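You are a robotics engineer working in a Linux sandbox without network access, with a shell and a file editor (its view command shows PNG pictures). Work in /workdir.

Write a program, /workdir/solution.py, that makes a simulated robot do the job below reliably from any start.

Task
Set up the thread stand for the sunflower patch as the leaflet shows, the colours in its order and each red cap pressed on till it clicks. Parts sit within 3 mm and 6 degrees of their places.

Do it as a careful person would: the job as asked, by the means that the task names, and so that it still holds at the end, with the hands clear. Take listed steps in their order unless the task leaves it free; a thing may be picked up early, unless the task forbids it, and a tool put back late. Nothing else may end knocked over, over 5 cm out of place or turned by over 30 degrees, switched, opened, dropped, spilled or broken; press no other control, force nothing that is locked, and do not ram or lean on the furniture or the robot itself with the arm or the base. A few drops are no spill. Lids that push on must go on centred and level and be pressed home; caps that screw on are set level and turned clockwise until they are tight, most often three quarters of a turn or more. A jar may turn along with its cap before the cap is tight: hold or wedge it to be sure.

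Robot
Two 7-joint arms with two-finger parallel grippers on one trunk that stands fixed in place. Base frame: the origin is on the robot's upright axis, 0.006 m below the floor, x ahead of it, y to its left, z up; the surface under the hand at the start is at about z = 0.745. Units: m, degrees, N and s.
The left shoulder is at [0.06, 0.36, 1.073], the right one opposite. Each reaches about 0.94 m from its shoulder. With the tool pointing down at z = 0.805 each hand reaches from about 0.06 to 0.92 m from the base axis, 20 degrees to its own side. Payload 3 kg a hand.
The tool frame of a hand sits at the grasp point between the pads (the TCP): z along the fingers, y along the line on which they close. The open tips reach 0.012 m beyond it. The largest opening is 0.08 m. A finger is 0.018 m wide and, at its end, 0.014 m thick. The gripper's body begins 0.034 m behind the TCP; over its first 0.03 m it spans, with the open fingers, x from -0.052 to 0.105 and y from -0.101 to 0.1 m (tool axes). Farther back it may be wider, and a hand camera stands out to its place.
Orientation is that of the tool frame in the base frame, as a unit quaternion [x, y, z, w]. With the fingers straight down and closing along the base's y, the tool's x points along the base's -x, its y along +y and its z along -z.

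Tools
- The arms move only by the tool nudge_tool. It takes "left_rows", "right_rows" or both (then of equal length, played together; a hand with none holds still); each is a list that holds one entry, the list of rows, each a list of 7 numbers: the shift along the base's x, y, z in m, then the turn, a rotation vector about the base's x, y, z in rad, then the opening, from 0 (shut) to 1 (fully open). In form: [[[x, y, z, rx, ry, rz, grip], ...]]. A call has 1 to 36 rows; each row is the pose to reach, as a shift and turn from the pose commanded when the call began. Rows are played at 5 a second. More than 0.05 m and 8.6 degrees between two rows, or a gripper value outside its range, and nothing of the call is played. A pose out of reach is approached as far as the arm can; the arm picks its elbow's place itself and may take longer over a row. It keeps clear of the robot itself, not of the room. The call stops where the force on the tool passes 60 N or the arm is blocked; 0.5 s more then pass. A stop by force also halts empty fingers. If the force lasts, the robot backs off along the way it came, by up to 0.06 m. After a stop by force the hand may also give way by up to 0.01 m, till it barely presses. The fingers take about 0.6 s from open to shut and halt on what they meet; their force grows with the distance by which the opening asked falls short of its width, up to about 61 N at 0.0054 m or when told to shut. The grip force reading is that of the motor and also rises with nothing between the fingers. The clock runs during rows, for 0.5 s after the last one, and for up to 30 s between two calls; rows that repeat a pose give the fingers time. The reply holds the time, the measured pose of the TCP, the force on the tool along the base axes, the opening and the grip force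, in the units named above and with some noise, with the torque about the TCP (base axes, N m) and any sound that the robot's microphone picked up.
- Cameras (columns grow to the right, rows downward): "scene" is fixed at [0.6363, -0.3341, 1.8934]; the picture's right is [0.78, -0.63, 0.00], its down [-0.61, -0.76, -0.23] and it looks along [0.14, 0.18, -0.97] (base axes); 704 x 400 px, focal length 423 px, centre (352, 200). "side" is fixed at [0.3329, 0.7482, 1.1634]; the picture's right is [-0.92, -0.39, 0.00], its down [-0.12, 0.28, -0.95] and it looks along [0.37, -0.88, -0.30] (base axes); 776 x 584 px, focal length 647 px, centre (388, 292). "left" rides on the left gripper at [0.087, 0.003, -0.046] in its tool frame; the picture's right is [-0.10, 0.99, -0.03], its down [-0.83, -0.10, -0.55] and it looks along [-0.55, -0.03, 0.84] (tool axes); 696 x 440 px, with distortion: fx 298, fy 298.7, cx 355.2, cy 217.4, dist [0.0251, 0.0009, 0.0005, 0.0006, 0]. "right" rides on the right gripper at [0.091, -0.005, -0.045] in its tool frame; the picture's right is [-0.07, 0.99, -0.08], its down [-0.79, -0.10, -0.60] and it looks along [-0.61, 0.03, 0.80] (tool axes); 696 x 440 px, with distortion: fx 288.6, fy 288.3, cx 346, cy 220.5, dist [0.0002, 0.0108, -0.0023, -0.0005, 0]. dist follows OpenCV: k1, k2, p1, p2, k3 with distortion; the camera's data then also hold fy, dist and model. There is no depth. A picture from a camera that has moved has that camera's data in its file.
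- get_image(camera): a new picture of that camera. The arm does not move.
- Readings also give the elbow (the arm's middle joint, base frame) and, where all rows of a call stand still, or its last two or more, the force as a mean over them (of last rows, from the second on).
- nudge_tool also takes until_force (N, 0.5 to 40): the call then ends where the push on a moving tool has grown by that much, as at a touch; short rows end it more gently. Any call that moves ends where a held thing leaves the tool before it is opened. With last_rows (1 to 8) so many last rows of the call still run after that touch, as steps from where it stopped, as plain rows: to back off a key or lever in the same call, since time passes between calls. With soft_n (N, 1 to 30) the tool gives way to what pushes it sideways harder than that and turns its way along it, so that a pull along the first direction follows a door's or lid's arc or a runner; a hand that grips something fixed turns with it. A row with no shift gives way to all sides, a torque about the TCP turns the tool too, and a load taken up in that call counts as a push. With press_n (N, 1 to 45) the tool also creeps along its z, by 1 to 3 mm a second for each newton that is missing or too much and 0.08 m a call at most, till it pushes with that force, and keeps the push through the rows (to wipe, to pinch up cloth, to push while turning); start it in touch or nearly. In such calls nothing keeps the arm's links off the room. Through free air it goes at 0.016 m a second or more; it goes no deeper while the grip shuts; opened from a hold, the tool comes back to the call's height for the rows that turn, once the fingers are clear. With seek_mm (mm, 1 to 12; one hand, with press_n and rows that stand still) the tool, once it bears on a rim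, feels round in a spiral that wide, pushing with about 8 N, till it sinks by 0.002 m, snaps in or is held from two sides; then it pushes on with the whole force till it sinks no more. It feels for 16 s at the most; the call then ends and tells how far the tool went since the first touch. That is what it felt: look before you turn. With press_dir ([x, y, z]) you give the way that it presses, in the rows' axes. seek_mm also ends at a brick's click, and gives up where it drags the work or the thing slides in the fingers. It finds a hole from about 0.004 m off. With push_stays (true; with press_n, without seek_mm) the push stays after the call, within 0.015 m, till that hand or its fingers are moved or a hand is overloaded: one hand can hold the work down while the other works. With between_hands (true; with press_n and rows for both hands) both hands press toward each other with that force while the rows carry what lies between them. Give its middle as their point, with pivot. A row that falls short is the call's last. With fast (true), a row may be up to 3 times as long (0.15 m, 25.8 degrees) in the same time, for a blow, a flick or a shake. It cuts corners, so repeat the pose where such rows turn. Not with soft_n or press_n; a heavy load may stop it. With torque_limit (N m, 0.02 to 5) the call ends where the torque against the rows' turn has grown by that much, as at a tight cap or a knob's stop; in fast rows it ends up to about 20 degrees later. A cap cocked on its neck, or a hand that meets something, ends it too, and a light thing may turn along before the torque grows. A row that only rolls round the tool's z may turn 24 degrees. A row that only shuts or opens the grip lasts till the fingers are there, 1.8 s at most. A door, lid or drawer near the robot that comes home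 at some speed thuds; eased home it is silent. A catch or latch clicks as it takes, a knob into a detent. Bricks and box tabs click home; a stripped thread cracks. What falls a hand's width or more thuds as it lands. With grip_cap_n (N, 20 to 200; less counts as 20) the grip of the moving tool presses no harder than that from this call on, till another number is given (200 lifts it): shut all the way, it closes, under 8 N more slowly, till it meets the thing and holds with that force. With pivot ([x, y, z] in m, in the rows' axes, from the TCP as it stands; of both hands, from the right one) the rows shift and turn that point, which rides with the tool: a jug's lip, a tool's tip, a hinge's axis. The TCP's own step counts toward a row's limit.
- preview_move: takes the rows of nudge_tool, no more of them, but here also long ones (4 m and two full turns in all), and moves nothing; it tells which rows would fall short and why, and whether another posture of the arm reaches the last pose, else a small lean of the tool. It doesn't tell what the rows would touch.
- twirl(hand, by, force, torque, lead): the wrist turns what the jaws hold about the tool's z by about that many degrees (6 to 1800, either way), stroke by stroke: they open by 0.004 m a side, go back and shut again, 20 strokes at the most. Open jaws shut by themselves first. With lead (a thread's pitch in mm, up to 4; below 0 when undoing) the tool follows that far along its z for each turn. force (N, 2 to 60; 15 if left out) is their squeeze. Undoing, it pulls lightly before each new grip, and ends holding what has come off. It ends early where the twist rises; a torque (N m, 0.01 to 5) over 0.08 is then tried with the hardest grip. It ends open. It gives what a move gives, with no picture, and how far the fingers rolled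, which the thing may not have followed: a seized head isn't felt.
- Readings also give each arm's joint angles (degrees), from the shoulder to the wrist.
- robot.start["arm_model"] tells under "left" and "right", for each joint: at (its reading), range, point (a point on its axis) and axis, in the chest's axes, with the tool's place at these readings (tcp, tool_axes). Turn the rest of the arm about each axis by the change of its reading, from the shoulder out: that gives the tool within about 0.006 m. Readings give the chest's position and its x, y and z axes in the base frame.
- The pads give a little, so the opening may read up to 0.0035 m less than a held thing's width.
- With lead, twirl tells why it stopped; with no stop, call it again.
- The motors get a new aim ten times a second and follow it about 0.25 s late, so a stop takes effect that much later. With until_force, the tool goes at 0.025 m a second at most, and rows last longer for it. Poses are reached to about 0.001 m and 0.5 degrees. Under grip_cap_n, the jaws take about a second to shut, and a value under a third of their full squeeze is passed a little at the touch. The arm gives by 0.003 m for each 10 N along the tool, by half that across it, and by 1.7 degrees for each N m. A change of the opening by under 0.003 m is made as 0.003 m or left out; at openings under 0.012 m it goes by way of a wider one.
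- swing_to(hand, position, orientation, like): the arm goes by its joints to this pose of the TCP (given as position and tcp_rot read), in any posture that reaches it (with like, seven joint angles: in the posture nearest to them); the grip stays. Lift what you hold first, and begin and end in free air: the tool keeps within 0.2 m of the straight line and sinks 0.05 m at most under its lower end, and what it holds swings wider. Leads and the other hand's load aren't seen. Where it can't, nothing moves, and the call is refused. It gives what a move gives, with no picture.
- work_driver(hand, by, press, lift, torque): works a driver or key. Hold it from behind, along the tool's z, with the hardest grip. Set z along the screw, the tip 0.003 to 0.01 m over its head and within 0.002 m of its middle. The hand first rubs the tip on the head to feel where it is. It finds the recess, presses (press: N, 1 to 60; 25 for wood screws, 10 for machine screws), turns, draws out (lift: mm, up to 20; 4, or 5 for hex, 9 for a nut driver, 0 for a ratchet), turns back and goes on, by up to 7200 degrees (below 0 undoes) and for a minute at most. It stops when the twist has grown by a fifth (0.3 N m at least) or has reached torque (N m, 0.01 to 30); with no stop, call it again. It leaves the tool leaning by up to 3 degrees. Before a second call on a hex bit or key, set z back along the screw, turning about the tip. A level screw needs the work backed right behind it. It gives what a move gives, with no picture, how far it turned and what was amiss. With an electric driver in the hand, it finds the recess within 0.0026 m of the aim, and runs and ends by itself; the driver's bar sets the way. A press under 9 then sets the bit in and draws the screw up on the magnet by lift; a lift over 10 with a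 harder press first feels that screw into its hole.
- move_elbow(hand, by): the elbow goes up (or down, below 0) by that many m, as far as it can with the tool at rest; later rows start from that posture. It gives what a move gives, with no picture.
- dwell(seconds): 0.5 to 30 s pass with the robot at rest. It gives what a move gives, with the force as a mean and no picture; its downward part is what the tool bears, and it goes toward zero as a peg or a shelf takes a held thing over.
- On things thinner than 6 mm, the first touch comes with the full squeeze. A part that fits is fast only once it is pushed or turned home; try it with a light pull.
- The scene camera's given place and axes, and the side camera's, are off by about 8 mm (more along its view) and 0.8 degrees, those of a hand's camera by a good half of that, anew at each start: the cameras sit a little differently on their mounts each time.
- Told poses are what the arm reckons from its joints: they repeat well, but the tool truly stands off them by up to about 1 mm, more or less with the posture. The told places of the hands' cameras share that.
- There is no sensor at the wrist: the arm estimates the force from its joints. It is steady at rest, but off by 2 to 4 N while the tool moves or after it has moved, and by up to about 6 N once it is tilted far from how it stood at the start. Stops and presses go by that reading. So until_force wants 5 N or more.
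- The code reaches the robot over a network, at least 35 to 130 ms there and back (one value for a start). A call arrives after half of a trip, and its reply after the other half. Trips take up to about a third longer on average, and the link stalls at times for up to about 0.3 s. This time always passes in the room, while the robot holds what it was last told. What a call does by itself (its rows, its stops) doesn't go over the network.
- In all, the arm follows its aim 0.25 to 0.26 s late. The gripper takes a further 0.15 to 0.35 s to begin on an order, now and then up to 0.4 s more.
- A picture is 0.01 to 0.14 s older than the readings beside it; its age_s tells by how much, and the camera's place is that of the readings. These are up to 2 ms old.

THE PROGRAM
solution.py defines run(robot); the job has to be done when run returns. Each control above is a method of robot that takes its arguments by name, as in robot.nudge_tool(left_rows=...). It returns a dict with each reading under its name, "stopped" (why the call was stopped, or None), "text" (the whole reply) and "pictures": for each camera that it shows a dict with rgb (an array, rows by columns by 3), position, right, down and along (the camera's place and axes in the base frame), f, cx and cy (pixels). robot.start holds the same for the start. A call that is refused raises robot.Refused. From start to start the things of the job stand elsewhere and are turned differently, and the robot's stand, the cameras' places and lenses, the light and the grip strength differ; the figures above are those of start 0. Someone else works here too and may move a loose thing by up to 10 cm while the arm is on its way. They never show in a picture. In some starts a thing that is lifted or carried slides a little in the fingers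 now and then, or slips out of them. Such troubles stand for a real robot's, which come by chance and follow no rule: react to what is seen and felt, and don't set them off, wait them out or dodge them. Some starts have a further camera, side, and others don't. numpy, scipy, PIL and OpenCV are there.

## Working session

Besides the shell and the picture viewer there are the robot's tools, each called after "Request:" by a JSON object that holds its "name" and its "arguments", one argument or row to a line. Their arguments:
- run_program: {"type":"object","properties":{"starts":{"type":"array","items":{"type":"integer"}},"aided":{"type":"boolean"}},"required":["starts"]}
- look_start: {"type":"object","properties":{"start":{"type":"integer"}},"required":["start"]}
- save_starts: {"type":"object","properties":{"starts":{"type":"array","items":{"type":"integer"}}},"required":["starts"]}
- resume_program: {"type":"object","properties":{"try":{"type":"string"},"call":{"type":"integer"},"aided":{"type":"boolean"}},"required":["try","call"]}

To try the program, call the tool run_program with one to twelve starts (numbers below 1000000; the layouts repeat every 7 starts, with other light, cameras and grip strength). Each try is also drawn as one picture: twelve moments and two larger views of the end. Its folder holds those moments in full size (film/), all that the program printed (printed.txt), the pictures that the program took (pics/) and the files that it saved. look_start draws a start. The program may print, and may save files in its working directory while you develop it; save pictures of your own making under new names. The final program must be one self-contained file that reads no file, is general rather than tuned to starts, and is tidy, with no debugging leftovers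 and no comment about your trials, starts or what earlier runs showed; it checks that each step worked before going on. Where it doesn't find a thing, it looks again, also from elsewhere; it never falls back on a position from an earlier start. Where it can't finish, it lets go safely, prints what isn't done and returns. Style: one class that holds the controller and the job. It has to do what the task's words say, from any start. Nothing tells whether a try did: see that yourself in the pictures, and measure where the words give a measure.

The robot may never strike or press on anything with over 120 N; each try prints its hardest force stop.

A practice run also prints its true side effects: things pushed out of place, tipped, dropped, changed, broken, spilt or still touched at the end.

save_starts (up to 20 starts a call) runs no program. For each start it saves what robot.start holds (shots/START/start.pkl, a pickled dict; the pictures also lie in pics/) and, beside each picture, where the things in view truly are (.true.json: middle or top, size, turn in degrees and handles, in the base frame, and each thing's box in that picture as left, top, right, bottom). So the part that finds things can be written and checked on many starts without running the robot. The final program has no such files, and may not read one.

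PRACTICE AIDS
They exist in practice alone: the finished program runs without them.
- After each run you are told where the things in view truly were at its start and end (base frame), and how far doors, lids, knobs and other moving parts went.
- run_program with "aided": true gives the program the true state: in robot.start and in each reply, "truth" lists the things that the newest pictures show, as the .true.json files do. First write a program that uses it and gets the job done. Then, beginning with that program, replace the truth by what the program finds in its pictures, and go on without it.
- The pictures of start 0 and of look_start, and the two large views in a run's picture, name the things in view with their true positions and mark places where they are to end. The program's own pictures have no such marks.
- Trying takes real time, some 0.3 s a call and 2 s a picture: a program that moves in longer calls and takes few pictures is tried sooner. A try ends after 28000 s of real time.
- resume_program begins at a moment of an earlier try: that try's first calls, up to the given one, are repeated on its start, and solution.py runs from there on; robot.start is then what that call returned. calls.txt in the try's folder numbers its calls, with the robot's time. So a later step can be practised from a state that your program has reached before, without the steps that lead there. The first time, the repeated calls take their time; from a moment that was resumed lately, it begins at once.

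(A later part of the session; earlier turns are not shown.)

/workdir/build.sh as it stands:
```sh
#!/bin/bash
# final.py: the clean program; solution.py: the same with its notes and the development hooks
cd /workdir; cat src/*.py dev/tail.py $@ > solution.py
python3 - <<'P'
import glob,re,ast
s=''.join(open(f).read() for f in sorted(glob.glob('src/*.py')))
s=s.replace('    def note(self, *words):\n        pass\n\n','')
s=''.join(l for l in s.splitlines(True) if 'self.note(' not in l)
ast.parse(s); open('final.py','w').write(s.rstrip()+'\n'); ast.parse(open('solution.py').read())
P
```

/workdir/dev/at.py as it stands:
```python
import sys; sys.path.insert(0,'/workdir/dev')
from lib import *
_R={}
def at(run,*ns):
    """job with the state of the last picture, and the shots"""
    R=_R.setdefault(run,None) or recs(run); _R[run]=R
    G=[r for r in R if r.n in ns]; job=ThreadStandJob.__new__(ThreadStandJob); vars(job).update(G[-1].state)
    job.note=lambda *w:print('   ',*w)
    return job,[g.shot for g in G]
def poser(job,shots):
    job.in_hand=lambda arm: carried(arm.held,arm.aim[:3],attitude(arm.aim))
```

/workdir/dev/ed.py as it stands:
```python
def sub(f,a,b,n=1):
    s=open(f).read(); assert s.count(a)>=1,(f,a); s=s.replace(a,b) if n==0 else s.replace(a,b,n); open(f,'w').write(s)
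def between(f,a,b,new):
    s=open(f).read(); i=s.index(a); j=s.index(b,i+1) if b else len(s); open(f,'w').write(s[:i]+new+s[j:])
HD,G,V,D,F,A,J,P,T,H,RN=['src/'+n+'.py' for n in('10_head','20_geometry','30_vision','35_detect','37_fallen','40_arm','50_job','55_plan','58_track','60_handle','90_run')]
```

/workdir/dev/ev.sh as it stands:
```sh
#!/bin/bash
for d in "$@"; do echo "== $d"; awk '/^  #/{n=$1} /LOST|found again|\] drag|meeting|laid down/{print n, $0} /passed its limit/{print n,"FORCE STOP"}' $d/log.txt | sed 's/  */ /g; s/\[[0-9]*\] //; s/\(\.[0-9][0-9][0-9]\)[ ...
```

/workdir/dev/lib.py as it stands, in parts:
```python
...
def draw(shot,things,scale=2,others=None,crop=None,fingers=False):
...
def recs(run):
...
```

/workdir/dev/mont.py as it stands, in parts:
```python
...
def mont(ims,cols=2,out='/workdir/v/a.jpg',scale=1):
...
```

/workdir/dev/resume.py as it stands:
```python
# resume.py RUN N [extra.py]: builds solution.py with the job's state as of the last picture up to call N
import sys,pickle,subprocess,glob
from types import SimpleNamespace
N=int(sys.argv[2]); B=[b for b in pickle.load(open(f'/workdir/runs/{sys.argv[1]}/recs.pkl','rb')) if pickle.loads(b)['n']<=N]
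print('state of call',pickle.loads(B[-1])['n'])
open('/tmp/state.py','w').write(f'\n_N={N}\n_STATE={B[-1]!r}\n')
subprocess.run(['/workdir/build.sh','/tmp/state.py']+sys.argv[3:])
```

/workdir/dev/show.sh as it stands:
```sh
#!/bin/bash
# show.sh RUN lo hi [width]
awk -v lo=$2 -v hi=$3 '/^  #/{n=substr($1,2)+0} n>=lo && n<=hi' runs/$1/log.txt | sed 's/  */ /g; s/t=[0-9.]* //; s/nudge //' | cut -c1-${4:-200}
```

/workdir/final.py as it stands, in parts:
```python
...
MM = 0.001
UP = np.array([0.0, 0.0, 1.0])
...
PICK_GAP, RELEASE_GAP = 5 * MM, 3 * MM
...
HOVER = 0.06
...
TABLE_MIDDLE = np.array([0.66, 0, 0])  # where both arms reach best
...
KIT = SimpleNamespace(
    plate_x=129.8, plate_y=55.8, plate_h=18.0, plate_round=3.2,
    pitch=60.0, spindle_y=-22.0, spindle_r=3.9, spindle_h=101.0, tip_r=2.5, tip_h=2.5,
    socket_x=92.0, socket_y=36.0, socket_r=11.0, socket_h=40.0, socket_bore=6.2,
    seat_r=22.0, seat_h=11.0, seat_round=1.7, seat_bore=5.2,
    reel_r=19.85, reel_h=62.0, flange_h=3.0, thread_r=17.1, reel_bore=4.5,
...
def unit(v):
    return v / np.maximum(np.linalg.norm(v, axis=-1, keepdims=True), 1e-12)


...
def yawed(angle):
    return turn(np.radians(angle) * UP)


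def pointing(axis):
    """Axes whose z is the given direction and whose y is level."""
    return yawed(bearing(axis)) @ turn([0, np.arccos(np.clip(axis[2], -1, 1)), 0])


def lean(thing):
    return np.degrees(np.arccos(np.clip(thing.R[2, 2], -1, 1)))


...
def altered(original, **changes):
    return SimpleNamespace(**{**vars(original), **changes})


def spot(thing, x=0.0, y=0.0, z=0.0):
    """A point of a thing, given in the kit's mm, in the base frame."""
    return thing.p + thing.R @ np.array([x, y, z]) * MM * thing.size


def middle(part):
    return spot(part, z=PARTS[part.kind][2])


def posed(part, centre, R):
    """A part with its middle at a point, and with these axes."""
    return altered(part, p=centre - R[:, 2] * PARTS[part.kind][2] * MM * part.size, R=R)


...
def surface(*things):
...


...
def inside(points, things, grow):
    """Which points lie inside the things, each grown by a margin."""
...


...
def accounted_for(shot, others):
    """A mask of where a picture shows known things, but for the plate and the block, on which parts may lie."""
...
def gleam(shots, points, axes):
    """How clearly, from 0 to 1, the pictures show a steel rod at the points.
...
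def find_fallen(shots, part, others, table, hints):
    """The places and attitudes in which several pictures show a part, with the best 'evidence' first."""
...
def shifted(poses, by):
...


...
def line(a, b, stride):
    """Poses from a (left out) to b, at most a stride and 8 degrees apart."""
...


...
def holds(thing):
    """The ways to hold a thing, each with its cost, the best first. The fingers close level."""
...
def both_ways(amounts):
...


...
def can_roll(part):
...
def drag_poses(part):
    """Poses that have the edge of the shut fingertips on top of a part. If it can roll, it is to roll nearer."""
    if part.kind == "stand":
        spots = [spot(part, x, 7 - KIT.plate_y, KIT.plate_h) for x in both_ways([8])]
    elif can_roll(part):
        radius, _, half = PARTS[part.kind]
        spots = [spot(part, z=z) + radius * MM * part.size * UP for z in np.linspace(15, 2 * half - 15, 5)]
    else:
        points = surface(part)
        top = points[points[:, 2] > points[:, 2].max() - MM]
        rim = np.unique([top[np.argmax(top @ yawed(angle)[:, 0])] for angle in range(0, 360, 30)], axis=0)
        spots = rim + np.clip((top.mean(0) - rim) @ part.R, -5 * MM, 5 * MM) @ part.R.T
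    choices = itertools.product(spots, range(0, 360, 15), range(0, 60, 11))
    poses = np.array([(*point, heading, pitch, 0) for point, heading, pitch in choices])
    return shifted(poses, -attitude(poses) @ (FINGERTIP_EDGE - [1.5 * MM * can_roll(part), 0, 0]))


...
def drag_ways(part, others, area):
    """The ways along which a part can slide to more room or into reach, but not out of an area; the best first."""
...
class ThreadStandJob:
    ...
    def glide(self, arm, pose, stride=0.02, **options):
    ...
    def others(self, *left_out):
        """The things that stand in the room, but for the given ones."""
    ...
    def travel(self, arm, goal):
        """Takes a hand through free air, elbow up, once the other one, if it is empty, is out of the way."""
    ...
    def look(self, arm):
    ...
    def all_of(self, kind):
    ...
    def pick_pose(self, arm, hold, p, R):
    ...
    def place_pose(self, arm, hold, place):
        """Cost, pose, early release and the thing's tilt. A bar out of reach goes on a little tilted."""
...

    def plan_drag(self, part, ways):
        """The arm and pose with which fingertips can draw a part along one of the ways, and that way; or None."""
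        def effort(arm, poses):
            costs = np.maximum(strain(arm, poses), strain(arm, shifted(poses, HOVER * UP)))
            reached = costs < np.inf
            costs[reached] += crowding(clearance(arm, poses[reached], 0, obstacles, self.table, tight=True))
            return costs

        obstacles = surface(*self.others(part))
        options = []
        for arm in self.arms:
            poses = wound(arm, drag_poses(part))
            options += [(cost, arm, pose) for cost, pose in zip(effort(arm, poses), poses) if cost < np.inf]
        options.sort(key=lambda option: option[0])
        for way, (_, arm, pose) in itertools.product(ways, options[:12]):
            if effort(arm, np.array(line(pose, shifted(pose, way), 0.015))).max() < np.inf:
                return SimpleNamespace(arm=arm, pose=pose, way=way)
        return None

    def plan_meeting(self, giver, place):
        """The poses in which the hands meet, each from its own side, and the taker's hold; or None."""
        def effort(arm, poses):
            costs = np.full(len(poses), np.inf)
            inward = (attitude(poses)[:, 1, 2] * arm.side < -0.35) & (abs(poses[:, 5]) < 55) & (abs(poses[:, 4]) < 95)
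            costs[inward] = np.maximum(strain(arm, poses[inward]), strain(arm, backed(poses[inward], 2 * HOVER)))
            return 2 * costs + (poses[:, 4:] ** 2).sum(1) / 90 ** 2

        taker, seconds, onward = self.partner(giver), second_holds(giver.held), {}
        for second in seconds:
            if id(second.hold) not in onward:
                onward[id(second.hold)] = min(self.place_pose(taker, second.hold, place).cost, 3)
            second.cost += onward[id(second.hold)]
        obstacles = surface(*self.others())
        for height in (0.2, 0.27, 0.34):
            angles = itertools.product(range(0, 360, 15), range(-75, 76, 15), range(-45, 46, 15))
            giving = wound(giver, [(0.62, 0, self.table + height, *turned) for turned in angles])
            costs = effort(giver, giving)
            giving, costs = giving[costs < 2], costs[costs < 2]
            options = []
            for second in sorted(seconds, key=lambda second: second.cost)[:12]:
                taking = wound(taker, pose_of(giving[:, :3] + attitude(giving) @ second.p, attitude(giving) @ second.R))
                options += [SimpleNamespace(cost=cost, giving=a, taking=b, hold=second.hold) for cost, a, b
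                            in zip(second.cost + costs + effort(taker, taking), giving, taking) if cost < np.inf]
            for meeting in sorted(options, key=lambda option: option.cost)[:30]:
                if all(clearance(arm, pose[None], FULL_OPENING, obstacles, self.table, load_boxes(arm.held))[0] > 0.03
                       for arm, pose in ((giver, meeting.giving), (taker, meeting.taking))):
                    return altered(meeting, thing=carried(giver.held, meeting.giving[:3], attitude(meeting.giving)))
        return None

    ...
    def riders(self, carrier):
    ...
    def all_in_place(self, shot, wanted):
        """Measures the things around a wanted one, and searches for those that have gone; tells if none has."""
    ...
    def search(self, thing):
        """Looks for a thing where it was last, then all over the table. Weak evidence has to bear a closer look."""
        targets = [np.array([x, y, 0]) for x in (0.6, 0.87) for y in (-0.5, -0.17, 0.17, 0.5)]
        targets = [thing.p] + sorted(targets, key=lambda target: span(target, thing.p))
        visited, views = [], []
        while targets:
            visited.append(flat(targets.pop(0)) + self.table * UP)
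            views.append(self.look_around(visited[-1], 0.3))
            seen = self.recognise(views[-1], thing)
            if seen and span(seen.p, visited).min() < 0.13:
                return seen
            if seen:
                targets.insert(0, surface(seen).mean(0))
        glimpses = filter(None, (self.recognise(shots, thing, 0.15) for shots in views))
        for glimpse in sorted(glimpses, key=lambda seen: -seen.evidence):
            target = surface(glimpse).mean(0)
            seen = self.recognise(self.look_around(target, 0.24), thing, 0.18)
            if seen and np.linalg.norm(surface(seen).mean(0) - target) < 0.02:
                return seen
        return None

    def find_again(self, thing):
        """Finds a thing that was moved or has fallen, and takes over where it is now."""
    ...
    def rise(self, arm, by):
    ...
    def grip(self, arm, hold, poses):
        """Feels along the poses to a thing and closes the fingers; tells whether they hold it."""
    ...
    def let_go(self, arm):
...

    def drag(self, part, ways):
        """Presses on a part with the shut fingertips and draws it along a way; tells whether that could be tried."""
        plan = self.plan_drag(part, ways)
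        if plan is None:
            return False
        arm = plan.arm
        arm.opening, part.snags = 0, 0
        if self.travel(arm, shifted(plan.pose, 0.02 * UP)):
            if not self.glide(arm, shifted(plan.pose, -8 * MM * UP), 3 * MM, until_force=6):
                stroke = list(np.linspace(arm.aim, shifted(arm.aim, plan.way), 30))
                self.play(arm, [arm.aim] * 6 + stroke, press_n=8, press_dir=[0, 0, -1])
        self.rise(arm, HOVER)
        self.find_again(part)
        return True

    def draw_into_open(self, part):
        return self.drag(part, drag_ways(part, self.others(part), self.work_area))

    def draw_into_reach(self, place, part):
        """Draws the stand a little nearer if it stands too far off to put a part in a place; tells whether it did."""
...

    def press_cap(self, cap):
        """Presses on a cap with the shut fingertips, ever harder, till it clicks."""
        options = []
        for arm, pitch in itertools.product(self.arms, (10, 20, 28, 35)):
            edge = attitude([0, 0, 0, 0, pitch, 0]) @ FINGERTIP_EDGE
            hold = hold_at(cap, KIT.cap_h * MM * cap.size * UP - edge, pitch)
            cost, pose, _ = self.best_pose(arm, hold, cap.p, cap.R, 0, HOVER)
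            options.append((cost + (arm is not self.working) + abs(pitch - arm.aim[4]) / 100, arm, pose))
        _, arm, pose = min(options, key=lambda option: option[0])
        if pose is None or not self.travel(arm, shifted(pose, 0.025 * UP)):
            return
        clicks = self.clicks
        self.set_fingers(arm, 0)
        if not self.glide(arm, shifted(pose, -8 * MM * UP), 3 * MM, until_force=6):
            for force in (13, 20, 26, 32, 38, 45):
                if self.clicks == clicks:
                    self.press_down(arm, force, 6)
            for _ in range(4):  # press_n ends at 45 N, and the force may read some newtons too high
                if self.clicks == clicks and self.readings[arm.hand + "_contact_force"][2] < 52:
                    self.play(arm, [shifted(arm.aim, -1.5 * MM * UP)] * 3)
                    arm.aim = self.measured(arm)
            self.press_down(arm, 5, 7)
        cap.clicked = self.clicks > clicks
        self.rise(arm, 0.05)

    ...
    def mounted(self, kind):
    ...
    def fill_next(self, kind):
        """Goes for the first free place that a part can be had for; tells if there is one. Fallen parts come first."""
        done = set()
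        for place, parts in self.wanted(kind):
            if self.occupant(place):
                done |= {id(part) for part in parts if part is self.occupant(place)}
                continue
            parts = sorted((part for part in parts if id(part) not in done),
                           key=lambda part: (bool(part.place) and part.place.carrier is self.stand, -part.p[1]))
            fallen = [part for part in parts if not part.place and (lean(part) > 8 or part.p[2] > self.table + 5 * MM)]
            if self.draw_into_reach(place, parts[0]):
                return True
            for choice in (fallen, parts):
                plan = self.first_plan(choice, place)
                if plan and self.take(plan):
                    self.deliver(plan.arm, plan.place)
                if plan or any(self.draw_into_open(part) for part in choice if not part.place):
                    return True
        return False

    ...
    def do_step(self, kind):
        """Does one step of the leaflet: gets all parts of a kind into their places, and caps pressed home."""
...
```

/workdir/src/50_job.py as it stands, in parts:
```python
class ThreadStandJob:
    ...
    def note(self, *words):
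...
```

```bash
cd /workdir && dev/show.sh 033_start71 322 345 230; grep -c "\] drag" runs/033_start71/log.txt
```

```text
 #324 l n=36 d=[ 59. -19.7 -185.1] -> [0.8126, 0.1841, 0.7816] F[-0.9, 2.5, 3.1] w0.0/42.0 q[39, 64, -37, 80, -94, 5, -38] 
 #325 l n=1 d=[-0.2 -0.7 -0.3] -> [0.8122, 0.1835, 0.7804] F[-1.9, 2.0, 2.5] w0.0/42.1 q[39, 64, -37, 80, -94, 5, -38] 
 #326 l n=10 d=[ 0.1 -0.1 -27.6] {'until_force': 6} -> [0.8125, 0.1822, 0.7628] F[-2.6, 1.2, 3.2] w0.0/42.0 q[39, 66, -36, 78, -94, 6, -37] stopped in row 10 (left hand): the force on the tool changed by as much as was asked; the 
 #327 l n=36 d=[-40. 0. 0.] {'press_n': 8, 'press_dir': [0, 0, -1]} -> [0.7738, 0.1828, 0.747] F[2.7, 1.9, 7.7] w0.0/42.2 q[43, 64, -37, 84, -107, 7, -22] 
 #328 l n=5 d=[ 0. 0. 60.] -> [0.7716, 0.182, 0.8038] F[-1.5, 2.0, 1.4] w0.0/42.0 q[46, 57, -40, 90, -105, 5, -27] 
 #329 move_ l n=1 d=[0 0 0] {'hand': 'left', 'by': 0.3} -> [0.7721, 0.1825, 0.8038] F[-0.9, 0.1, 1.8] w0.0/42.3 q[20, 47, -6, 94, -114, 24, -41] ['left hand out of reach, approached as far as the arm can: row 1']
 #330 l n=8 d=[ 20.6 -18.4 130.8] -> [0.7922, 0.1644, 0.9346] F[-2.7, 1.0, 0.5] w0.0/42.3 q[-2, 37, 17, 97, -54, 18, -123] 
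 #331 look left
 #332 l n=36 d=[ 25.4 -22.1 3.9] -> [0.8175, 0.1415, 0.9387] F[-1.8, 0.3, 1.8] w0.0/41.7 q[20, 56, -8, 50, 7, 73, 73] 
 #333 l n=2 d=[ 0.1 0.4 -0.1] -> [0.8184, 0.1427, 0.9384] F[-1.5, -0.8, 0.4] w0.0/42.1 q[20, 56, -8, 50, 7, 73, 73] 
 #334 look left
 #335 l n=16 d=[13.6 94.2 0. ] -> [0.8317, 0.2367, 0.938] F[-0.1, -0.5, -0.8] w0.0/42.4 q[5, 54, 5, 54, -5, 71, -29] 
 #336 look left
[5] candidate [0.8635 0.1837 0.7303] 0.0000 0.4554
[5] found again stand [0.8642 0.1837 0.7296] [0.8635 0.1837 0.7303] 0.0000
[6] drag stand left [ 0.8118 0.1836 0.7613 15. 55. 0. ] [-0.04 0. 0. ]
 #337 l n=30 d=[ -19.7 -53. -157.1] -> [0.8123, 0.1837, 0.7814] F[-2.3, 1.0, 1.9] w0.0/42.3 q[22, 56, -11, 82, -107, 19, -44] 
 #338 l n=10 d=[ -0.1 -0. -28. ] {'until_force': 6} -> [0.8128, 0.1831, 0.7627] F[-1.4, 1.7, 4.5] w0.0/42.2 q[22, 59, -11, 80, -108, 19, -43] stopped in row 9 (left hand): the force on the tool changed by as much as was asked; the
 #339 l n=36 d=[-40. 0. 0.] {'press_n': 8, 'press_dir': [0, 0, -1]} -> [0.7748, 0.1841, 0.7472] F[3.3, 1.3, 9.6] w0.0/42.0 q[24, 56, -12, 88, -115, 22, -33] 
 #340 l n=5 d=[ 0. 0. 60.] -> [0.7722, 0.1838, 0.8032] F[-0.9, 2.4, 2.1] w0.0/42.1 q[25, 48, -13, 93, -112, 21, -38] 
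 #341 l n=8 d=[ 19.9 -19.7 131.4] -> [0.7909, 0.1646, 0.9352] F[-2.5, 0.5, 0.5] w0.0/42.1 q[0, 36, 13, 98, -51, 17, -124] 
 #342 look left
 #343 l n=36 d=[ 26.1 -22.3 3.3] -> [0.8176, 0.1418, 0.9383] F[-1.3, -0.4, 0.8] w0.0/42.1 q[21, 56, -10, 50, 9, 73, 72] 
 #344 l n=2 d=[-0.3 0.3 0.1] -> [0.8175, 0.1419, 0.938] F[-1.4, -1.5, 0.7] w0.0/42.1 q[21, 57, -11, 50, 9, 73, 72] 
 #345 look left
13
```

```bash
cd /workdir && python3 - <<'E'
import sys; sys.path.insert(0,'dev')
from ed import *
sub(A,'''    if part.kind == "stand":
        spots = [spot(part, x, 7 - KIT.plate_y, KIT.plate_h) for x in both_ways([8])]
    elif can_roll(part):
''','''    if can_roll(part):
''')
sub(P,'''    def plan_drag(self, part, ways):
        """The arm and pose with which fingertips can draw a part along one of the ways, and that way; or None."""''','''    def plan_drag(self, part):
        """The arm, pose and way with which fingertips can draw a part out of a tight spot; or None."""''')
sub(P,'''itertools.product(ways, options[:12])''','''itertools.product(drag_ways(part, self.others(part), self.work_area), options[:12])''')
sub(H,'''    def drag(self, part, ways):
        """Presses on a part with the shut fingertips and draws it along a way; tells whether that could be tried."""
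        plan = self.plan_drag(part, ways)''','''    def drag(self, part):
        """Presses on a part with the shut fingertips and draws it into the open; tells whether that could be tried."""
        plan = self.plan_drag(part)''')
between(H,'    def draw_into_open(self, part):','    def press_cap(self, cap):','''    def draw_stand_nearer(self):
        """Takes the stand by a cap and slides it a little toward the robot; tells whether that could be tried."""
        plan = self.plan_pull()
        if plan is None:
            return False
        arm = plan.arm
        arm.opening = plan.hold.width + 2 * PICK_GAP
        self.note("drag", "stand", arm.hand, plan.pose, plan.way)
        self.travel(arm, shifted(plan.pose, HOVER * UP))
        if not self.all_in_place(self.look(arm), self.stand):
            return True
        if self.grip(arm, plan.hold, line(arm.aim, plan.pose, 5 * MM)):
            self.glide(arm, shifted(arm.aim, plan.way), 3 * MM, until_force=15)
            self.let_go(arm)
        self.rise(arm, HOVER)
        self.find_again(self.stand)
        return True

''')
sub(P,'''    def plan_meeting(self, giver, place):''','''    def too_far(self, part, place):
        costs = (self.place_pose(arm, hold, place).cost for hold, _ in holds(part) for arm in self.arms)
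        return self.stand.p[0] > TABLE_MIDDLE[0] + 0.1 and all(cost == np.inf for cost in costs)

    def plan_pull(self):
        """The arm, hold and pose for taking the stand by an inner cap, and a free way toward the robot; or None."""
        points, around = surface(self.stand), self.others(self.stand, *self.riders(self.stand))
        ways = [length * yawed(180 + aside)[:, 0] for length in (0.04, 0.02) for aside in both_ways((25, 50))]
        free = [way for way in ways if not inside(points + way, around, 3 * MM).any()]
        options = []
        for way, cap, arm in itertools.product(free[:1], self.mounted("cap")[1:3], self.arms):
            for hold, cost in holds(cap):
                pick_cost, pose, _ = self.pick_pose(arm, hold, cap.p, cap.R)
                if pose is not None:
                    options.append(SimpleNamespace(cost=cost + pick_cost, arm=arm, hold=hold, pose=pose, way=way))
        return min(options, key=lambda option: option.cost, default=None)

    def plan_meeting(self, giver, place):''')
sub(RN,'''            if self.draw_into_reach(place, parts[0]):''','''            if self.too_far(parts[0], place) and self.draw_stand_nearer():''')
sub(RN,'''any(self.draw_into_open(part) for''','''any(self.drag(part) for''')
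E
python3 dev/resume.py 032_start71 321; awk 'length>120' final.py
```

```text
state of call 321
```

Request:
{"name": "resume_program", "arguments": {
  "try": "032_start71",
  "call": 321
}}

```text
start 71: the program ran to its end; ended at 818 s after 32 calls; force stops 0; side effects: none; picture: runs/034_start71/film.png
truly, at the start (base frame, m): thread stand base middle [0.768, 0.183, 0.78], turned -90.0 degrees; reel seat middle [0.584, 0.03, 0.736], turned -120.0 degrees; brown embroidery reel middle [0.716, 0.482, 0.761], turned -110.0 degrees; reel seat middle [0.626, -0.179, 0.736], turned -88.0 degrees; yellow embroidery reel middle [0.829, 0.418, 0.761], turned -65.0 degrees; reel seat middle [0.625, -0.058, 0.736], turned -65.0 degrees; green embroidery reel middle [0.594, 0.378, 0.761], turned -111.0 degrees; reel seat middle [0.72, -0.228, 0.736], turned -108.0 degrees; blue embroidery reel middle [0.717, 0.367, 0.761], turned -78.0 degrees; guide mast middle [0.856, -0.101, 0.814], turned 22.0 degrees; guide mast middle [0.876, -0.156, 0.814], turned 102.0 degrees; thread guide bar middle [0.59, 0.205, 0.737], turned -85.0 degrees; reel cap middle [0.737, -0.048, 0.737], turned -125.0 degrees; reel cap middle [0.742, 0.005, 0.737], turned -75.0 degrees; reel cap middle [0.796, -0.058, 0.737], turned -36.0 degrees; reel cap middle [0.785, -0.192, 0.737], turned -71.0 degrees
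truly, at the end (base frame, m): thread stand base middle [0.83, 0.179, 0.78], turned -104.0 degrees; reel seat middle [0.831, 0.269, 0.754], turned -137.0 degrees; brown embroidery reel middle [0.831, 0.268, 0.789], turned -170.0 degrees; reel seat middle [0.803, 0.155, 0.754], turned -86.0 degrees; yellow embroidery reel middle [0.817, 0.212, 0.789], turned -50.0 degrees; reel seat middle [0.817, 0.212, 0.754], turned -67.0 degrees; green embroidery reel middle [0.803, 0.155, 0.789], turned -97.0 degrees; reel seat middle [0.789, 0.099, 0.754], turned -68.0 degrees; blue embroidery reel middle [0.79, 0.099, 0.789], turned -70.0 degrees; guide mast middle [0.885, 0.257, 0.824], turned 66.0 degrees; guide mast middle [0.843, 0.084, 0.824], turned 136.0 degrees; thread guide bar middle [0.864, 0.17, 0.89], turned -104.0 degrees; reel cap middle [0.816, 0.212, 0.826], turned -133.0 degrees; reel cap middle [0.83, 0.268, 0.826], turned -137.0 degrees; reel cap middle [0.803, 0.155, 0.826], turned -41.0 degrees; reel cap middle [0.789, 0.099, 0.826], turned -36.0 degrees
```

```bash
cd /workdir && python3 - <<'E'
import sys; sys.path.insert(0,'dev')
from ed import *
sub(P,'''        options = []
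        for way, cap, arm in itertools.product(free[:1], self.mounted("cap")[1:3], self.arms):''','''        caps = sorted(self.mounted("cap")[1:3], key=lambda cap: -cap.p[0])  # a pull on the farther one squares it
        options = []
        for way, cap, arm in itertools.product(free[:1], caps[:1], self.arms):''')
E
cat > /tmp/e69.py <<'E'

def _experiment(job):
    m=[t for t in job.all_of('mast') if not t.place][0]
    job.find_again(m)
    job.do_step('mast'); job.do_step('bar')
E
python3 dev/resume.py 032_start69 340 /tmp/e69.py; awk 'length>120' final.py
```

```text
state of call 340
```

Request:
{"name": "resume_program", "arguments": {
  "try": "032_start69",
  "call": 340
}}

```text
start 69: the program ran to its end; ended at 1144 s after 80 calls; force stops 0; side effects: none; picture: runs/035_start69/film.png
truly, at the start (base frame, m): thread stand base middle [0.757, -0.036, 0.797], turned -105.0 degrees; reel seat middle [0.578, -0.272, 0.754], turned -94.0 degrees; yellow embroidery reel middle [0.937, 0.215, 0.778], turned -133.0 degrees; reel seat middle [0.569, -0.397, 0.754], turned -87.0 degrees; blue embroidery reel middle [0.849, 0.136, 0.778], turned -90.0 degrees; reel seat middle [0.688, -0.28, 0.754], turned -98.0 degrees; brown embroidery reel middle [0.617, 0.24, 0.778], turned -93.0 degrees; reel seat middle [0.636, -0.403, 0.754], turned -86.0 degrees; green embroidery reel middle [0.76, 0.216, 0.778], turned -117.0 degrees; guide mast middle [0.857, -0.256, 0.831], turned -146.0 degrees; guide mast middle [0.862, -0.313, 0.831], turned -177.0 degrees; thread guide bar middle [0.588, -0.081, 0.755], turned -99.0 degrees; reel cap middle [0.682, -0.21, 0.755], turned -121.0 degrees; reel cap middle [0.736, -0.215, 0.755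], turned -143.0 degrees; reel cap middle [0.751, -0.36, 0.755], turned -130.0 degrees; reel cap middle [0.861, -0.38, 0.755], turned -93.0 degrees
truly, at the end (base frame, m): thread stand base middle [0.757, -0.036, 0.797], turned -105.0 degrees; reel seat middle [0.759, 0.052, 0.771], turned -72.0 degrees; yellow embroidery reel middle [0.759, 0.053, 0.806], turned -167.0 degrees; reel seat middle [0.729, -0.058, 0.771], turned -68.0 degrees; blue embroidery reel middle [0.744, -0.002, 0.806], turned -66.0 degrees; reel seat middle [0.744, -0.003, 0.771], turned -57.0 degrees; brown embroidery reel middle [0.728, -0.058, 0.806], turned -70.0 degrees; reel seat middle [0.713, -0.113, 0.771], turned -44.0 degrees; green embroidery reel middle [0.713, -0.113, 0.806], turned -106.0 degrees; guide mast middle [0.808, -0.028, 0.771], turned -158.0 degrees; guide mast middle [0.813, 0.04, 0.84], turned -152.0 degrees; thread guide bar middle [0.588, -0.081, 0.755], turned -99.0 degrees; reel cap middle [0.759, 0.053, 0.842], turned -144.0 degrees; reel cap middle [0.744, -0.002, 0.842], turned -90.0 degrees; reel cap middle [0.729, -0.058, 0.842], turned -121.0 degrees; reel cap middle [0.714, -0.113, 0.842], turned -70.0 degrees
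                       ~~~~~~~~~~~^^^^^
  File "solution.py", line 2390, in _experiment
    job.find_again(m)
    ~~~~~~~~~~~~~~^^^
  File "solution.py", line 1892, in find_again
    raise RuntimeError(f"a {thing.kind} was lost and not found again")
RuntimeError: a mast was lost and not found again
```

```bash
cd /workdir && grep "look \|candidate\|found again" runs/035_start69/log.txt | cut -c1-120 | tr '\n' '|'; cat > /tmp/t69b.py <<'E'
import sys; sys.path.insert(0,'/workdir/dev')
from at import *
R=recs('035_start69')
ims=[]
for i in (0,len(R)-3,len(R)-6):
    calls=[r.n for r in R[i:i+3]]
    job,shots=at('035_start69',*calls)
    m=[t for t in job.all_of('mast') if not t.place][0]
    true=posed(m,np.array([0.808,-0.028,0.771]),pointing(unit(np.array([0.0588,-0.136,0]))))
    others=job.others(m)
    f=find_fallen(shots,m,others,job.table,[])[0]
    sh=[altered(shot, known=accounted_for(shot, others)) for shot in shots]
    pts=np.array([[spot(true,z=z) for z in np.linspace(2,154,20)]])
    print(calls,f.p,lean(f),f.evidence)
    for s in sh: print(gleam([s],pts,true.R[:,2][None])[0].round(2))
    ims+=[draw(s,[f],2,others,crop=(middle(true),110)) for s in shots]
mont(ims,3) if True else 0
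E
cat dev/mont.py; OMP_NUM_THREADS=1 python3 /tmp/t69b.py
```

```text
  #344 look right|  #346 look right|  #349 look left|  #351 look left|  #353 look left|  #355 look left|  #358 look right|  #360 look right|  #362 look right|  #365 look right|  #367 look right|  #370 look left|  #373 look right|  #376 look right|  #379 look left|  #382 look left|  #384 look left|  #386 look left|  #388 look left|  #390 look left|  #392 look left|  #395 look right|  #397 look right|  #399 look right|  #401 look right|  #403 look right|  #405 look right|[63] candidate [0.7828 0.0289 0.7695] 90.0000 0.2747|[85] candidate [0.6578 0.7265 0.7584] 62.3006 0.2061|  #408 look left|  #411 look right|  #414 look left|[99] candidate [ 0.835  -0.0902  0.7693] 90.0000 0.2301|  #416 look left|  #418 look left|  #420 look left|[105] candidate [0.8054 0.702  0.8864] 116.5475 0.2094|    raise RuntimeError(f"a {thing.kind} was lost and not found again")|RuntimeError: a mast was lost and not found again|import sys,cv2,numpy as np
def mont(ims,cols=2,out='/workdir/v/a.jpg',scale=1):
    ims=[cv2.resize(i,None,fx=scale,fy=scale,interpolation=cv2.INTER_CUBIC if scale>1 else cv2.INTER_AREA) if scale!=1 else i for i in ims]
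    H=max(i.shape[0] for i in ims);W=max(i.shape[1] for i in ims)
    rows=(len(ims)+cols-1)//cols
    M=np.zeros((rows*H,cols*W,3),np.uint8)
    for k,i in enumerate(ims):
        if i.ndim==2: i=np.dstack([i]*3)
        M[k//cols*H:k//cols*H+i.shape[0],k%cols*W:k%cols*W+i.shape[1]]=i
    cv2.imwrite(out,M,[cv2.IMWRITE_JPEG_QUALITY,90])
if __name__=='__main__':
    mont([cv2.imread(f) for f in sys.argv[3:]],int(sys.argv[1]),scale=float(sys.argv[2]))
pics 36 recs 33
pics 36 recs 33
[344, 346, 349] [0.7726 0.0496 0.7693] 90.0000000000002 0.11847074657678605
[0.   0.42 0.65 0.48 0.17 0.   0.   0.   0.   0.09 0.   0.18 0.24 0.35 0.59 0.6  0.57 0.36 0.08 0.  ]
[0.   0.   0.46 0.21 0.3  0.   0.   0.   0.   0.65 0.32 0.36 0.   0.   0.42 0.   0.08 0.11 0.   0.39]
[0.   0.   0.   0.   0.   0.   0.   0.   0.   0.   0.   0.   0.   0.53 0.61 0.42 0.   0.   0.   0.  ]
[416, 418, 420] [0.8054 0.702  0.8864] 116.54752361192348 0.2094384956359863
[0. 0. 0. 0. 0. 0. 0. 0. 0. 0. 0. 0. 0. 0. 0. 0. 0. 0. 0. 0.]
[0. 0. 0. 0. 0. 0. 0. 0. 0. 0. 0. 0. 0. 0. 0. 0. 0. 0. 0. 0.]
[0. 0. 0. 0. 0. 0. 0. 0. 0. 0. 0. 0. 0. 0. 0. 0. 0. 0. 0. 0.]
[408, 411, 414] [ 0.835  -0.0902  0.7693] 90.00000000000064 0.23007543117972087
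[0.   0.5  0.81 0.75 0.63 0.53 0.51 0.46 0.46 0.   0.47 0.52 0.74 0.72 0.62 0.63 0.64 0.6  0.45 0.  ]
[0.   0.11 0.46 0.49 0.49 0.   0.17 0.07 0.   0.57 0.72 0.59 0.   0.   0.   0.48 0.   0.   0.   0.  ]
[0.   0.   0.   0.   0.   0.37 0.46 0.46 0.   0.31 0.36 0.66 0.57 0.65 0.65 0.66 0.64 0.05 0.   0.  ]
```

View /workdir/v/a.jpg

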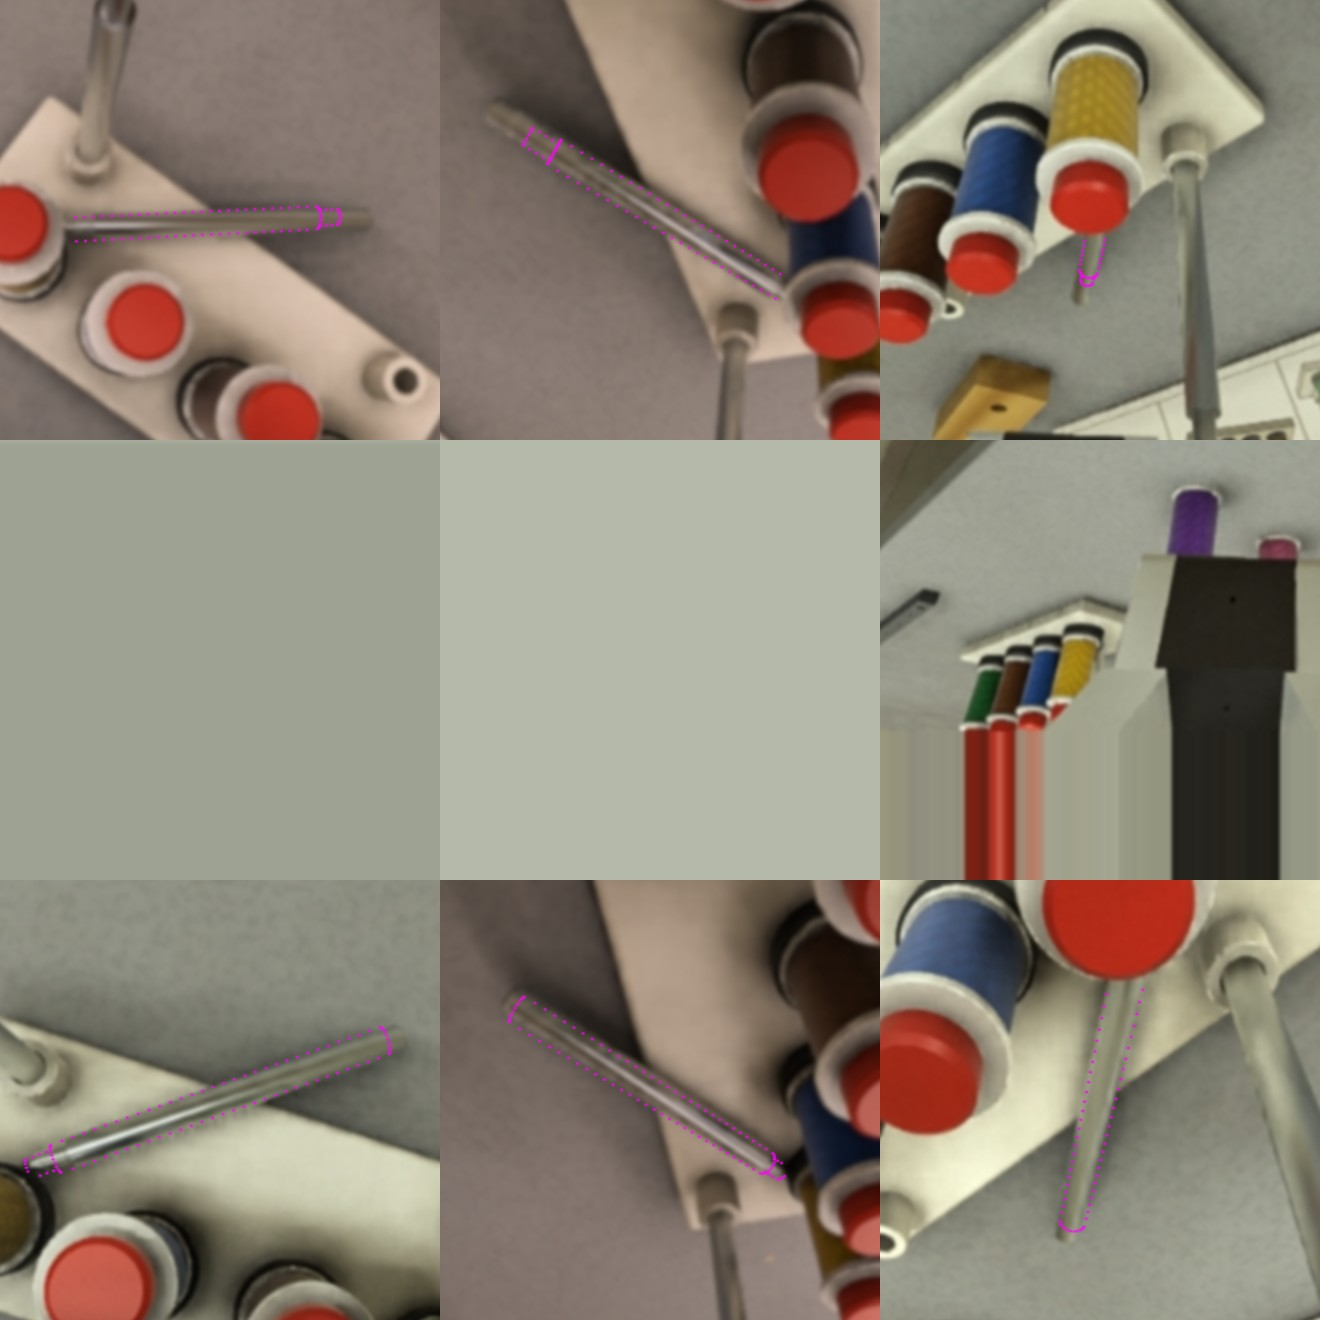

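```bash
cd /workdir && ls runs && cat src/30_vision.py
```

```text
021_start39
021_start40
021_start41
021_start42
021_start43
021_start44
021_start45
021_start46
021_start47
021_start48
021_start49
021_start50
025_start39
025_start40
025_start41
025_start42
025_start43
025_start44
025_start45
026_start30
026_start31
026_start46
026_start47
026_start48
026_start49
026_start50
028_start27
028_start32
028_start33
028_start35
028_start36
028_start37
028_start38
029_start37
030_start51
030_start52
030_start53
030_start54
030_start55
030_start56
030_start57
030_start58
030_start59
030_start60
030_start61
030_start62
031_start62
032_start63
032_start64
032_start65
032_start66
032_start67
032_start68
032_start69
032_start70
032_start71
032_start72
032_start73
032_start74
033_start71
034_start71
035_start69
# ---------------------------------------------------------------- measuring in pictures

def make_shot(picture, hand=None):
    """A picture with its camera. 'fingers' lists what of the robot is in the way."""
    axes = Rotation.from_matrix(np.stack([picture[k] for k in ("right", "down", "along")], 1)).as_matrix()
    return SimpleNamespace(
        rgb=cv2.GaussianBlur(np.asarray(picture["rgb"], np.float32), (0, 0), 0.8), hand=hand,
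        eye=np.array(picture["position"], float), axes=axes, dist=picture.get("dist", np.zeros(5)),
        focal=np.array([picture["f"], picture.get("fy", picture["f"])]),
        centre=np.array([picture["cx"], picture["cy"]]) - 0.5, fingers=[], slack=7 * MM)


def distort(shot, xy):
    k1, k2, p1, p2, k3 = shot.dist
    x, y = np.moveaxis(np.clip(xy, -3, 3), -1, 0)
    r2 = np.minimum(x * x + y * y, 3.5)
    gain = 1 + r2 * (k1 + r2 * (k2 + r2 * k3))
    return np.stack([x * gain + 2 * p1 * x * y + p2 * (r2 + 2 * x * x),
                     y * gain + 2 * p2 * x * y + p1 * (r2 + 2 * y * y)], -1)


def project(shot, points):
    seen = (points - shot.eye) @ shot.axes
    return distort(shot, seen[..., :2] / np.maximum(seen[..., 2:], 1e-4)) * shot.focal + shot.centre


def rays(shot, pixels):
    goal = (pixels - shot.centre) / shot.focal
    xy = goal
    for _ in range(8):
        xy = xy + 0.85 * (goal - distort(shot, xy))
    return np.concatenate([xy, np.ones_like(xy[..., :1])], -1) @ shot.axes.T


def at_height(shot, pixels, z):
    ray = rays(shot, pixels)
    return shot.eye + ray * (z - shot.eye[2]) / np.minimum(ray[..., 2:], -1e-3)


def in_frame(shot, pixels, border=3):
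    return ((pixels >= border) & (pixels <= np.array(shot.rgb.shape[1::-1]) - 1 - border)).all(-1)


def sample(image, pixels):
    grid = np.asarray(pixels, np.float32)
    values = cv2.remap(image, grid.reshape(len(grid), -1, 2), None, cv2.INTER_LINEAR, borderMode=cv2.BORDER_REPLICATE)
    return values.reshape(grid.shape[:-1] + image.shape[2:])


def in_sight(shot, points, others=()):
    return (in_frame(shot, project(shot, points)) & ~hidden(shot.eye, points, shot.fingers, shot.slack)
            & ~hidden(shot.eye, points, others, 1.5 * MM))


def visible_outline(shot, thing, others):
    """The part of a thing's outline that a picture shows, with its pixels and their outward normals."""
    columns = outline(thing, shot.eye)
    own = ~hidden(shot.eye, columns[0], [thing], -0.3 * MM)
    shown = own & in_sight(shot, columns[0], others)
    points, tangent, outward, tone, weight = (column[shown] for column in columns)
    pixels = project(shot, points)
    normal = unit(project(shot, points + 1e-4 * tangent) - pixels)[:, ::-1] * [1, -1]
    normal *= np.sign(((project(shot, points + 1e-4 * outward) - pixels) * normal).sum(1))[:, None]
    return SimpleNamespace(shot=shot, points=points, pixels=pixels, normal=normal, tone=tone, weight=weight,
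                           share=shown.sum() / max(own.sum(), 1))


def contrast(step, tone):
    """How well colour steps (inside less outside; points first, colours last) agree with the tones."""
    shape = (len(tone),) + (1,) * (step.ndim - 2)
    return np.where((tone == ANY).reshape(shape), 0.6 * np.linalg.norm(step, axis=-1),
                    (step * TONES[tone].reshape(shape + (3,))).sum(-1))


def slide(shots, thing, others, reach, axes=((1, 0, 0), (0, 1, 0))):
    """The thing shifted along one or two axes, by up to reach, to where its outline has the best 'score'."""
    edges = [e for e in (visible_outline(shot, thing, others) for shot in shots) if len(e.points) >= 12]
    if not edges:
        return altered(thing, score=0.0)
    pixel_sizes = [np.linalg.norm(e.points.mean(0) - e.shot.eye) / e.shot.focal[0] for e in edges]
    step = max(1.3 * min(pixel_sizes), reach / (18 if len(axes) > 1 else 80))
    ticks = np.arange(-int(reach / step), int(reach / step) + 1) * step
    shifts = np.array(list(itertools.product(ticks, repeat=len(axes)))) @ axes
    score = 0
    for edge, pixel_size in zip(edges, pixel_sizes):
        keep = slice(None, None, 1 + len(edge.points) // 150)
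        pixels, rgb = project(edge.shot, edge.points[keep, None] + shifts), edge.shot.rgb
        across = edge.normal[keep, None] * max(step / pixel_size, 1.3)
        strength = contrast(sample(rgb, pixels - across) - sample(rgb, pixels + across), edge.tone[keep])
        score += (strength / (abs(strength) + 20)).sum(0) / (len(pixels) + 10) / len(shots)
    return altered(thing, p=thing.p + shifts[score.argmax()], score=score.max())


def find_edges(shot, thing, others, reach):
    """For each outline point: how many pixels outward the picture's edge lies, and how clear it is."""
    edge = visible_outline(shot, thing, others)
    if len(edge.points) < 6:
        return None
    ticks = np.arange(-reach - 1.5, reach + 1.51, 0.5)
    line = edge.pixels[:, None] + ticks[:, None] * edge.normal[:, None]
    along = edge.normal[:, None, ::-1] * [1, -1]
    profile = sum(sample(shot.rgb, line + t * along) for t in (-1, 0, 1)) / 3
    strength = contrast(profile[:, :-4] - profile[:, 4:], edge.tone)
    before, here, after, ticks = strength[:, :-2], strength[:, 1:-1], strength[:, 2:], ticks[3:-3]
    merit = np.where((here >= before) & (here > after), np.maximum(here, 0), 0) * np.exp(-0.7 * (ticks / reach) ** 2)
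    best = np.arange(len(merit)), merit.argmax(1)
    bend = np.minimum(before[best] - 2 * here[best] + after[best], -1e-6)
    edge.offset = ticks[best[1]] + np.clip(0.25 * (before[best] - after[best]) / bend, -0.25, 0.25)
    edge.clear = np.where(merit[best] > 0, np.clip((here[best] - 2.5) / 10, 0, 1), 0)
    edge.slope = np.stack([((project(shot, edge.points + 1e-4 * axis) - edge.pixels) * edge.normal).sum(1) / 1e-4
                           for axis in np.eye(3)], 1)
    return edge


def robust_solve(jacobian, offset, weight, stiffness, drift, width):
    """The step that explains most offsets, with a prior that pulls the drift so far back to zero."""
    step = np.zeros(jacobian.shape[1])
    for scale in np.geomspace(max(width, 0.5), max(width / 6, 0.4), 6):
        w = weight / (1 + ((offset - jacobian @ step) / scale) ** 2) ** 2
        step = np.linalg.solve(jacobian.T @ (jacobian * w[:, None]) + np.diag(stiffness),
                               jacobian.T @ (w * offset) - stiffness * drift)
    return step


def fit(shots, thing, others, freedom, reaches=(5, 3, 2), pivot=None, frame=None):
    """The thing fitted to the pictures' edges.

    It tells which 'share' of its outline is in sight, the 'support' that this finds, and the 'evidence' of both.
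    freedom: expected shift (mm) along and turn (degrees) about the frame's axes, and change of size (%).
    """
    frame = np.eye(3) if frame is None else frame
    pivot = thing.p if pivot is None else pivot
    sigma = np.concatenate([np.multiply(freedom[:3], MM), np.radians(freedom[3:6]), [freedom[6] / 100]])
    drift = np.zeros(7)
    thing = altered(thing, support=0.0, share=0.0, evidence=0.0)
    for reach in reaches:
        edges = [e for e in (find_edges(shot, thing, others, reach) for shot in shots) if e]
        if not edges:
            break
        slope, points, offset, clear, weight = (np.concatenate([getattr(e, name) for e in edges])
                                                for name in ("slope", "points", "offset", "clear", "weight"))
        arm = points - pivot
        jacobian = np.hstack([slope @ frame, np.cross(arm, slope) @ frame, (arm * slope).sum(1)[:, None]])
        step = robust_solve(jacobian, offset, clear * weight, (sigma + 1e-8) ** -2, drift, reach)
        drift += step
        R = turn(frame @ step[3:6])
        found = (abs(offset - jacobian @ step) < 1.0) * np.minimum(3 * clear, 1)
        thing = altered(thing, p=pivot + frame @ step[:3] + R @ (thing.p - pivot) * (1 + step[6]), R=R @ thing.R,
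                        size=thing.size * (1 + step[6]), support=np.average(found, weights=weight),
                        share=max(e.share for e in edges))
        thing.evidence = (thing.support - CHANCE_SUPPORT) * sum(e.share for e in edges) / len(shots)
        pivot = pivot + frame @ step[:3]
    return thing
```

```bash
cd /workdir && python3 - <<'E'
import sys; sys.path.insert(0,'dev')
from ed import *
sub(T,'surface(seen).mean(0) - target) < 0.02','surface(seen).mean(0) - target) < 0.045')
E
rm -rf runs/021_* runs/026_* runs/033_*; python3 dev/resume.py 032_start69 340 /tmp/e69.py; awk 'length>120' final.py; df -h /workdir | tail -1
```

```text
state of call 340
/dev/vda        252G  4.2G   78G   6% /
```

Request:
{"name": "resume_program", "arguments": {
  "try": "032_start69",
  "call": 340
}}

```text
start 69: the program ran to its end; ended at 1820 s after 283 calls; force stops 0; side effects: none; picture: runs/036_start69/film.png
truly, at the start (base frame, m): thread stand base middle [0.757, -0.036, 0.797], turned -105.0 degrees; reel seat middle [0.578, -0.272, 0.754], turned -94.0 degrees; yellow embroidery reel middle [0.937, 0.215, 0.778], turned -133.0 degrees; reel seat middle [0.569, -0.397, 0.754], turned -87.0 degrees; blue embroidery reel middle [0.849, 0.136, 0.778], turned -90.0 degrees; reel seat middle [0.688, -0.28, 0.754], turned -98.0 degrees; brown embroidery reel middle [0.617, 0.24, 0.778], turned -93.0 degrees; reel seat middle [0.636, -0.403, 0.754], turned -86.0 degrees; green embroidery reel middle [0.76, 0.216, 0.778], turned -117.0 degrees; guide mast middle [0.857, -0.256, 0.831], turned -146.0 degrees; guide mast middle [0.862, -0.313, 0.831], turned -177.0 degrees; thread guide bar middle [0.588, -0.081, 0.755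], turned -99.0 degrees; reel cap middle [0.682, -0.21, 0.755], turned -121.0 degrees; reel cap middle [0.736, -0.215, 0.755], turned -143.0 degrees; reel cap middle [0.751, -0.36, 0.755], turned -130.0 degrees; reel cap middle [0.861, -0.38, 0.755], turned -93.0 degrees
truly, at the end (base frame, m): thread stand base middle [0.757, -0.036, 0.797], turned -105.0 degrees; reel seat middle [0.759, 0.052, 0.771], turned -72.0 degrees; yellow embroidery reel middle [0.759, 0.053, 0.806], turned -167.0 degrees; reel seat middle [0.729, -0.058, 0.771], turned -68.0 degrees; blue embroidery reel middle [0.744, -0.002, 0.806], turned -66.0 degrees; reel seat middle [0.744, -0.003, 0.771], turned -57.0 degrees; brown embroidery reel middle [0.728, -0.058, 0.806], turned -70.0 degrees; reel seat middle [0.713, -0.113, 0.771], turned -44.0 degrees; green embroidery reel middle [0.713, -0.113, 0.806], turned -106.0 degrees; guide mast middle [0.971, 0.022, 0.754], turned -150.0 degrees; guide mast middle [0.813, 0.04, 0.84], turned -152.0 degrees; thread guide bar middle [0.588, -0.081, 0.755], turned -99.0 degrees; reel cap middle [0.759, 0.053, 0.842], turned -144.0 degrees; reel cap middle [0.744, -0.002, 0.842], turned -90.0 degrees; reel cap middle [0.729, -0.058, 0.842], turned -121.0 degrees; reel cap middle [0.714, -0.113, 0.842], turned -70.0 degrees
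~~~~~^^^^^
  File "solution.py", line 2391, in _experiment
    job.do_step('mast'); job.do_step('bar')
    ~~~~~~~~~~~^^^^^^^^
  File "solution.py", line 2284, in do_step
    raise RuntimeError(f"a {kind} could not be brought into its place")
RuntimeError: a mast could not be brought into its place
```

```bash
cd /workdir && dev/ev.sh runs/036_start69; n=$(awk '/^  #/{n=substr($1,2)} /\] drag/{print n; exit}' runs/036_start69/log.txt); dev/show.sh 036_start69 $n $((n+8)) 220
```

```text
== runs/036_start69
#415 found mast [0.781 0.034 0.769] 90.000|#415 drag mast right [ 0.839 -0.088 0.790 -0. 22. 0. ] [ 0.031 -0.073 0. ]|#492 found mast [0.782 0.037 0.769] 90.000|#492 drag mast right [ 0.836 -0.086 0.790 0. 22. 0. ] [ 0.029 -0.074 0. ]|#549 found mast [ 0.765 -0.128 0.765] 7.302|#623 found mast [ 1.007 -0.040 0.754 ] 90.000|

 #415 look left
[106] candidate [0.781 0.0343 0.7699] 90.0000 0.2336
[106] found again mast [0.7825 0.037 0.772 ] [0.781 0.0343 0.7699] 90.0000
[108] drag mast right [ 0.8396 -0.0884 0.7904 -0. 22. 0. ] [ 0.0319 -0.0734 0. ]
 #416 l n=17 d=[-325.9 475.9 112.1] -> [0.4502, 0.4803, 1.049] F[0.0, -0.5, -1.0] w0.0/30.7 q[-24, -27, 9, 151, -3, 48, -133] 
 #417 r n=17 d=[ 389.7 391.5 -238.4] -> [0.8398, -0.089, 0.8104] F[-0.7, 2.1, 0.7] w0.0/27.2 q[23, 62, -5, 65, -6, 31, -153] 
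 #418 r n=10 d=[ -0. 0.1 -28. ] {'until_force': 6} -> [0.8398, -0.089, 0.7826] F[-0.3, 1.2, 0.9] w0.0/26.6 q[23, 66, -4, 63, -6, 29, -153] 
 #419 r n=6 d=[ 0. 0. 60.] -> [0.8395, -0.0888, 0.8431] F[-2.7, 0.3, 1.2] w0.0/27.3 q[22, 58, -4, 68, -7, 33, -153] 
 #420 r n=10 d=[-164.5 103.8 110.5] -> [0.6751, 0.0152, 0.9537] F[-0.5, -1.2, 2.1] w0.0/27.6 q[38, 28, -9, 111, -19, 7, -149] 
 #421 look right
 #422 r n=27 d=[ 77.5 -66.5 8.2] -> [0.7526, -0.0509, 0.9614] F[-3.5, 1.1, 1.2] w0.0/27.4 q[40, 40, -23, 82, 31, 51, -54] 
 #423 look right
```

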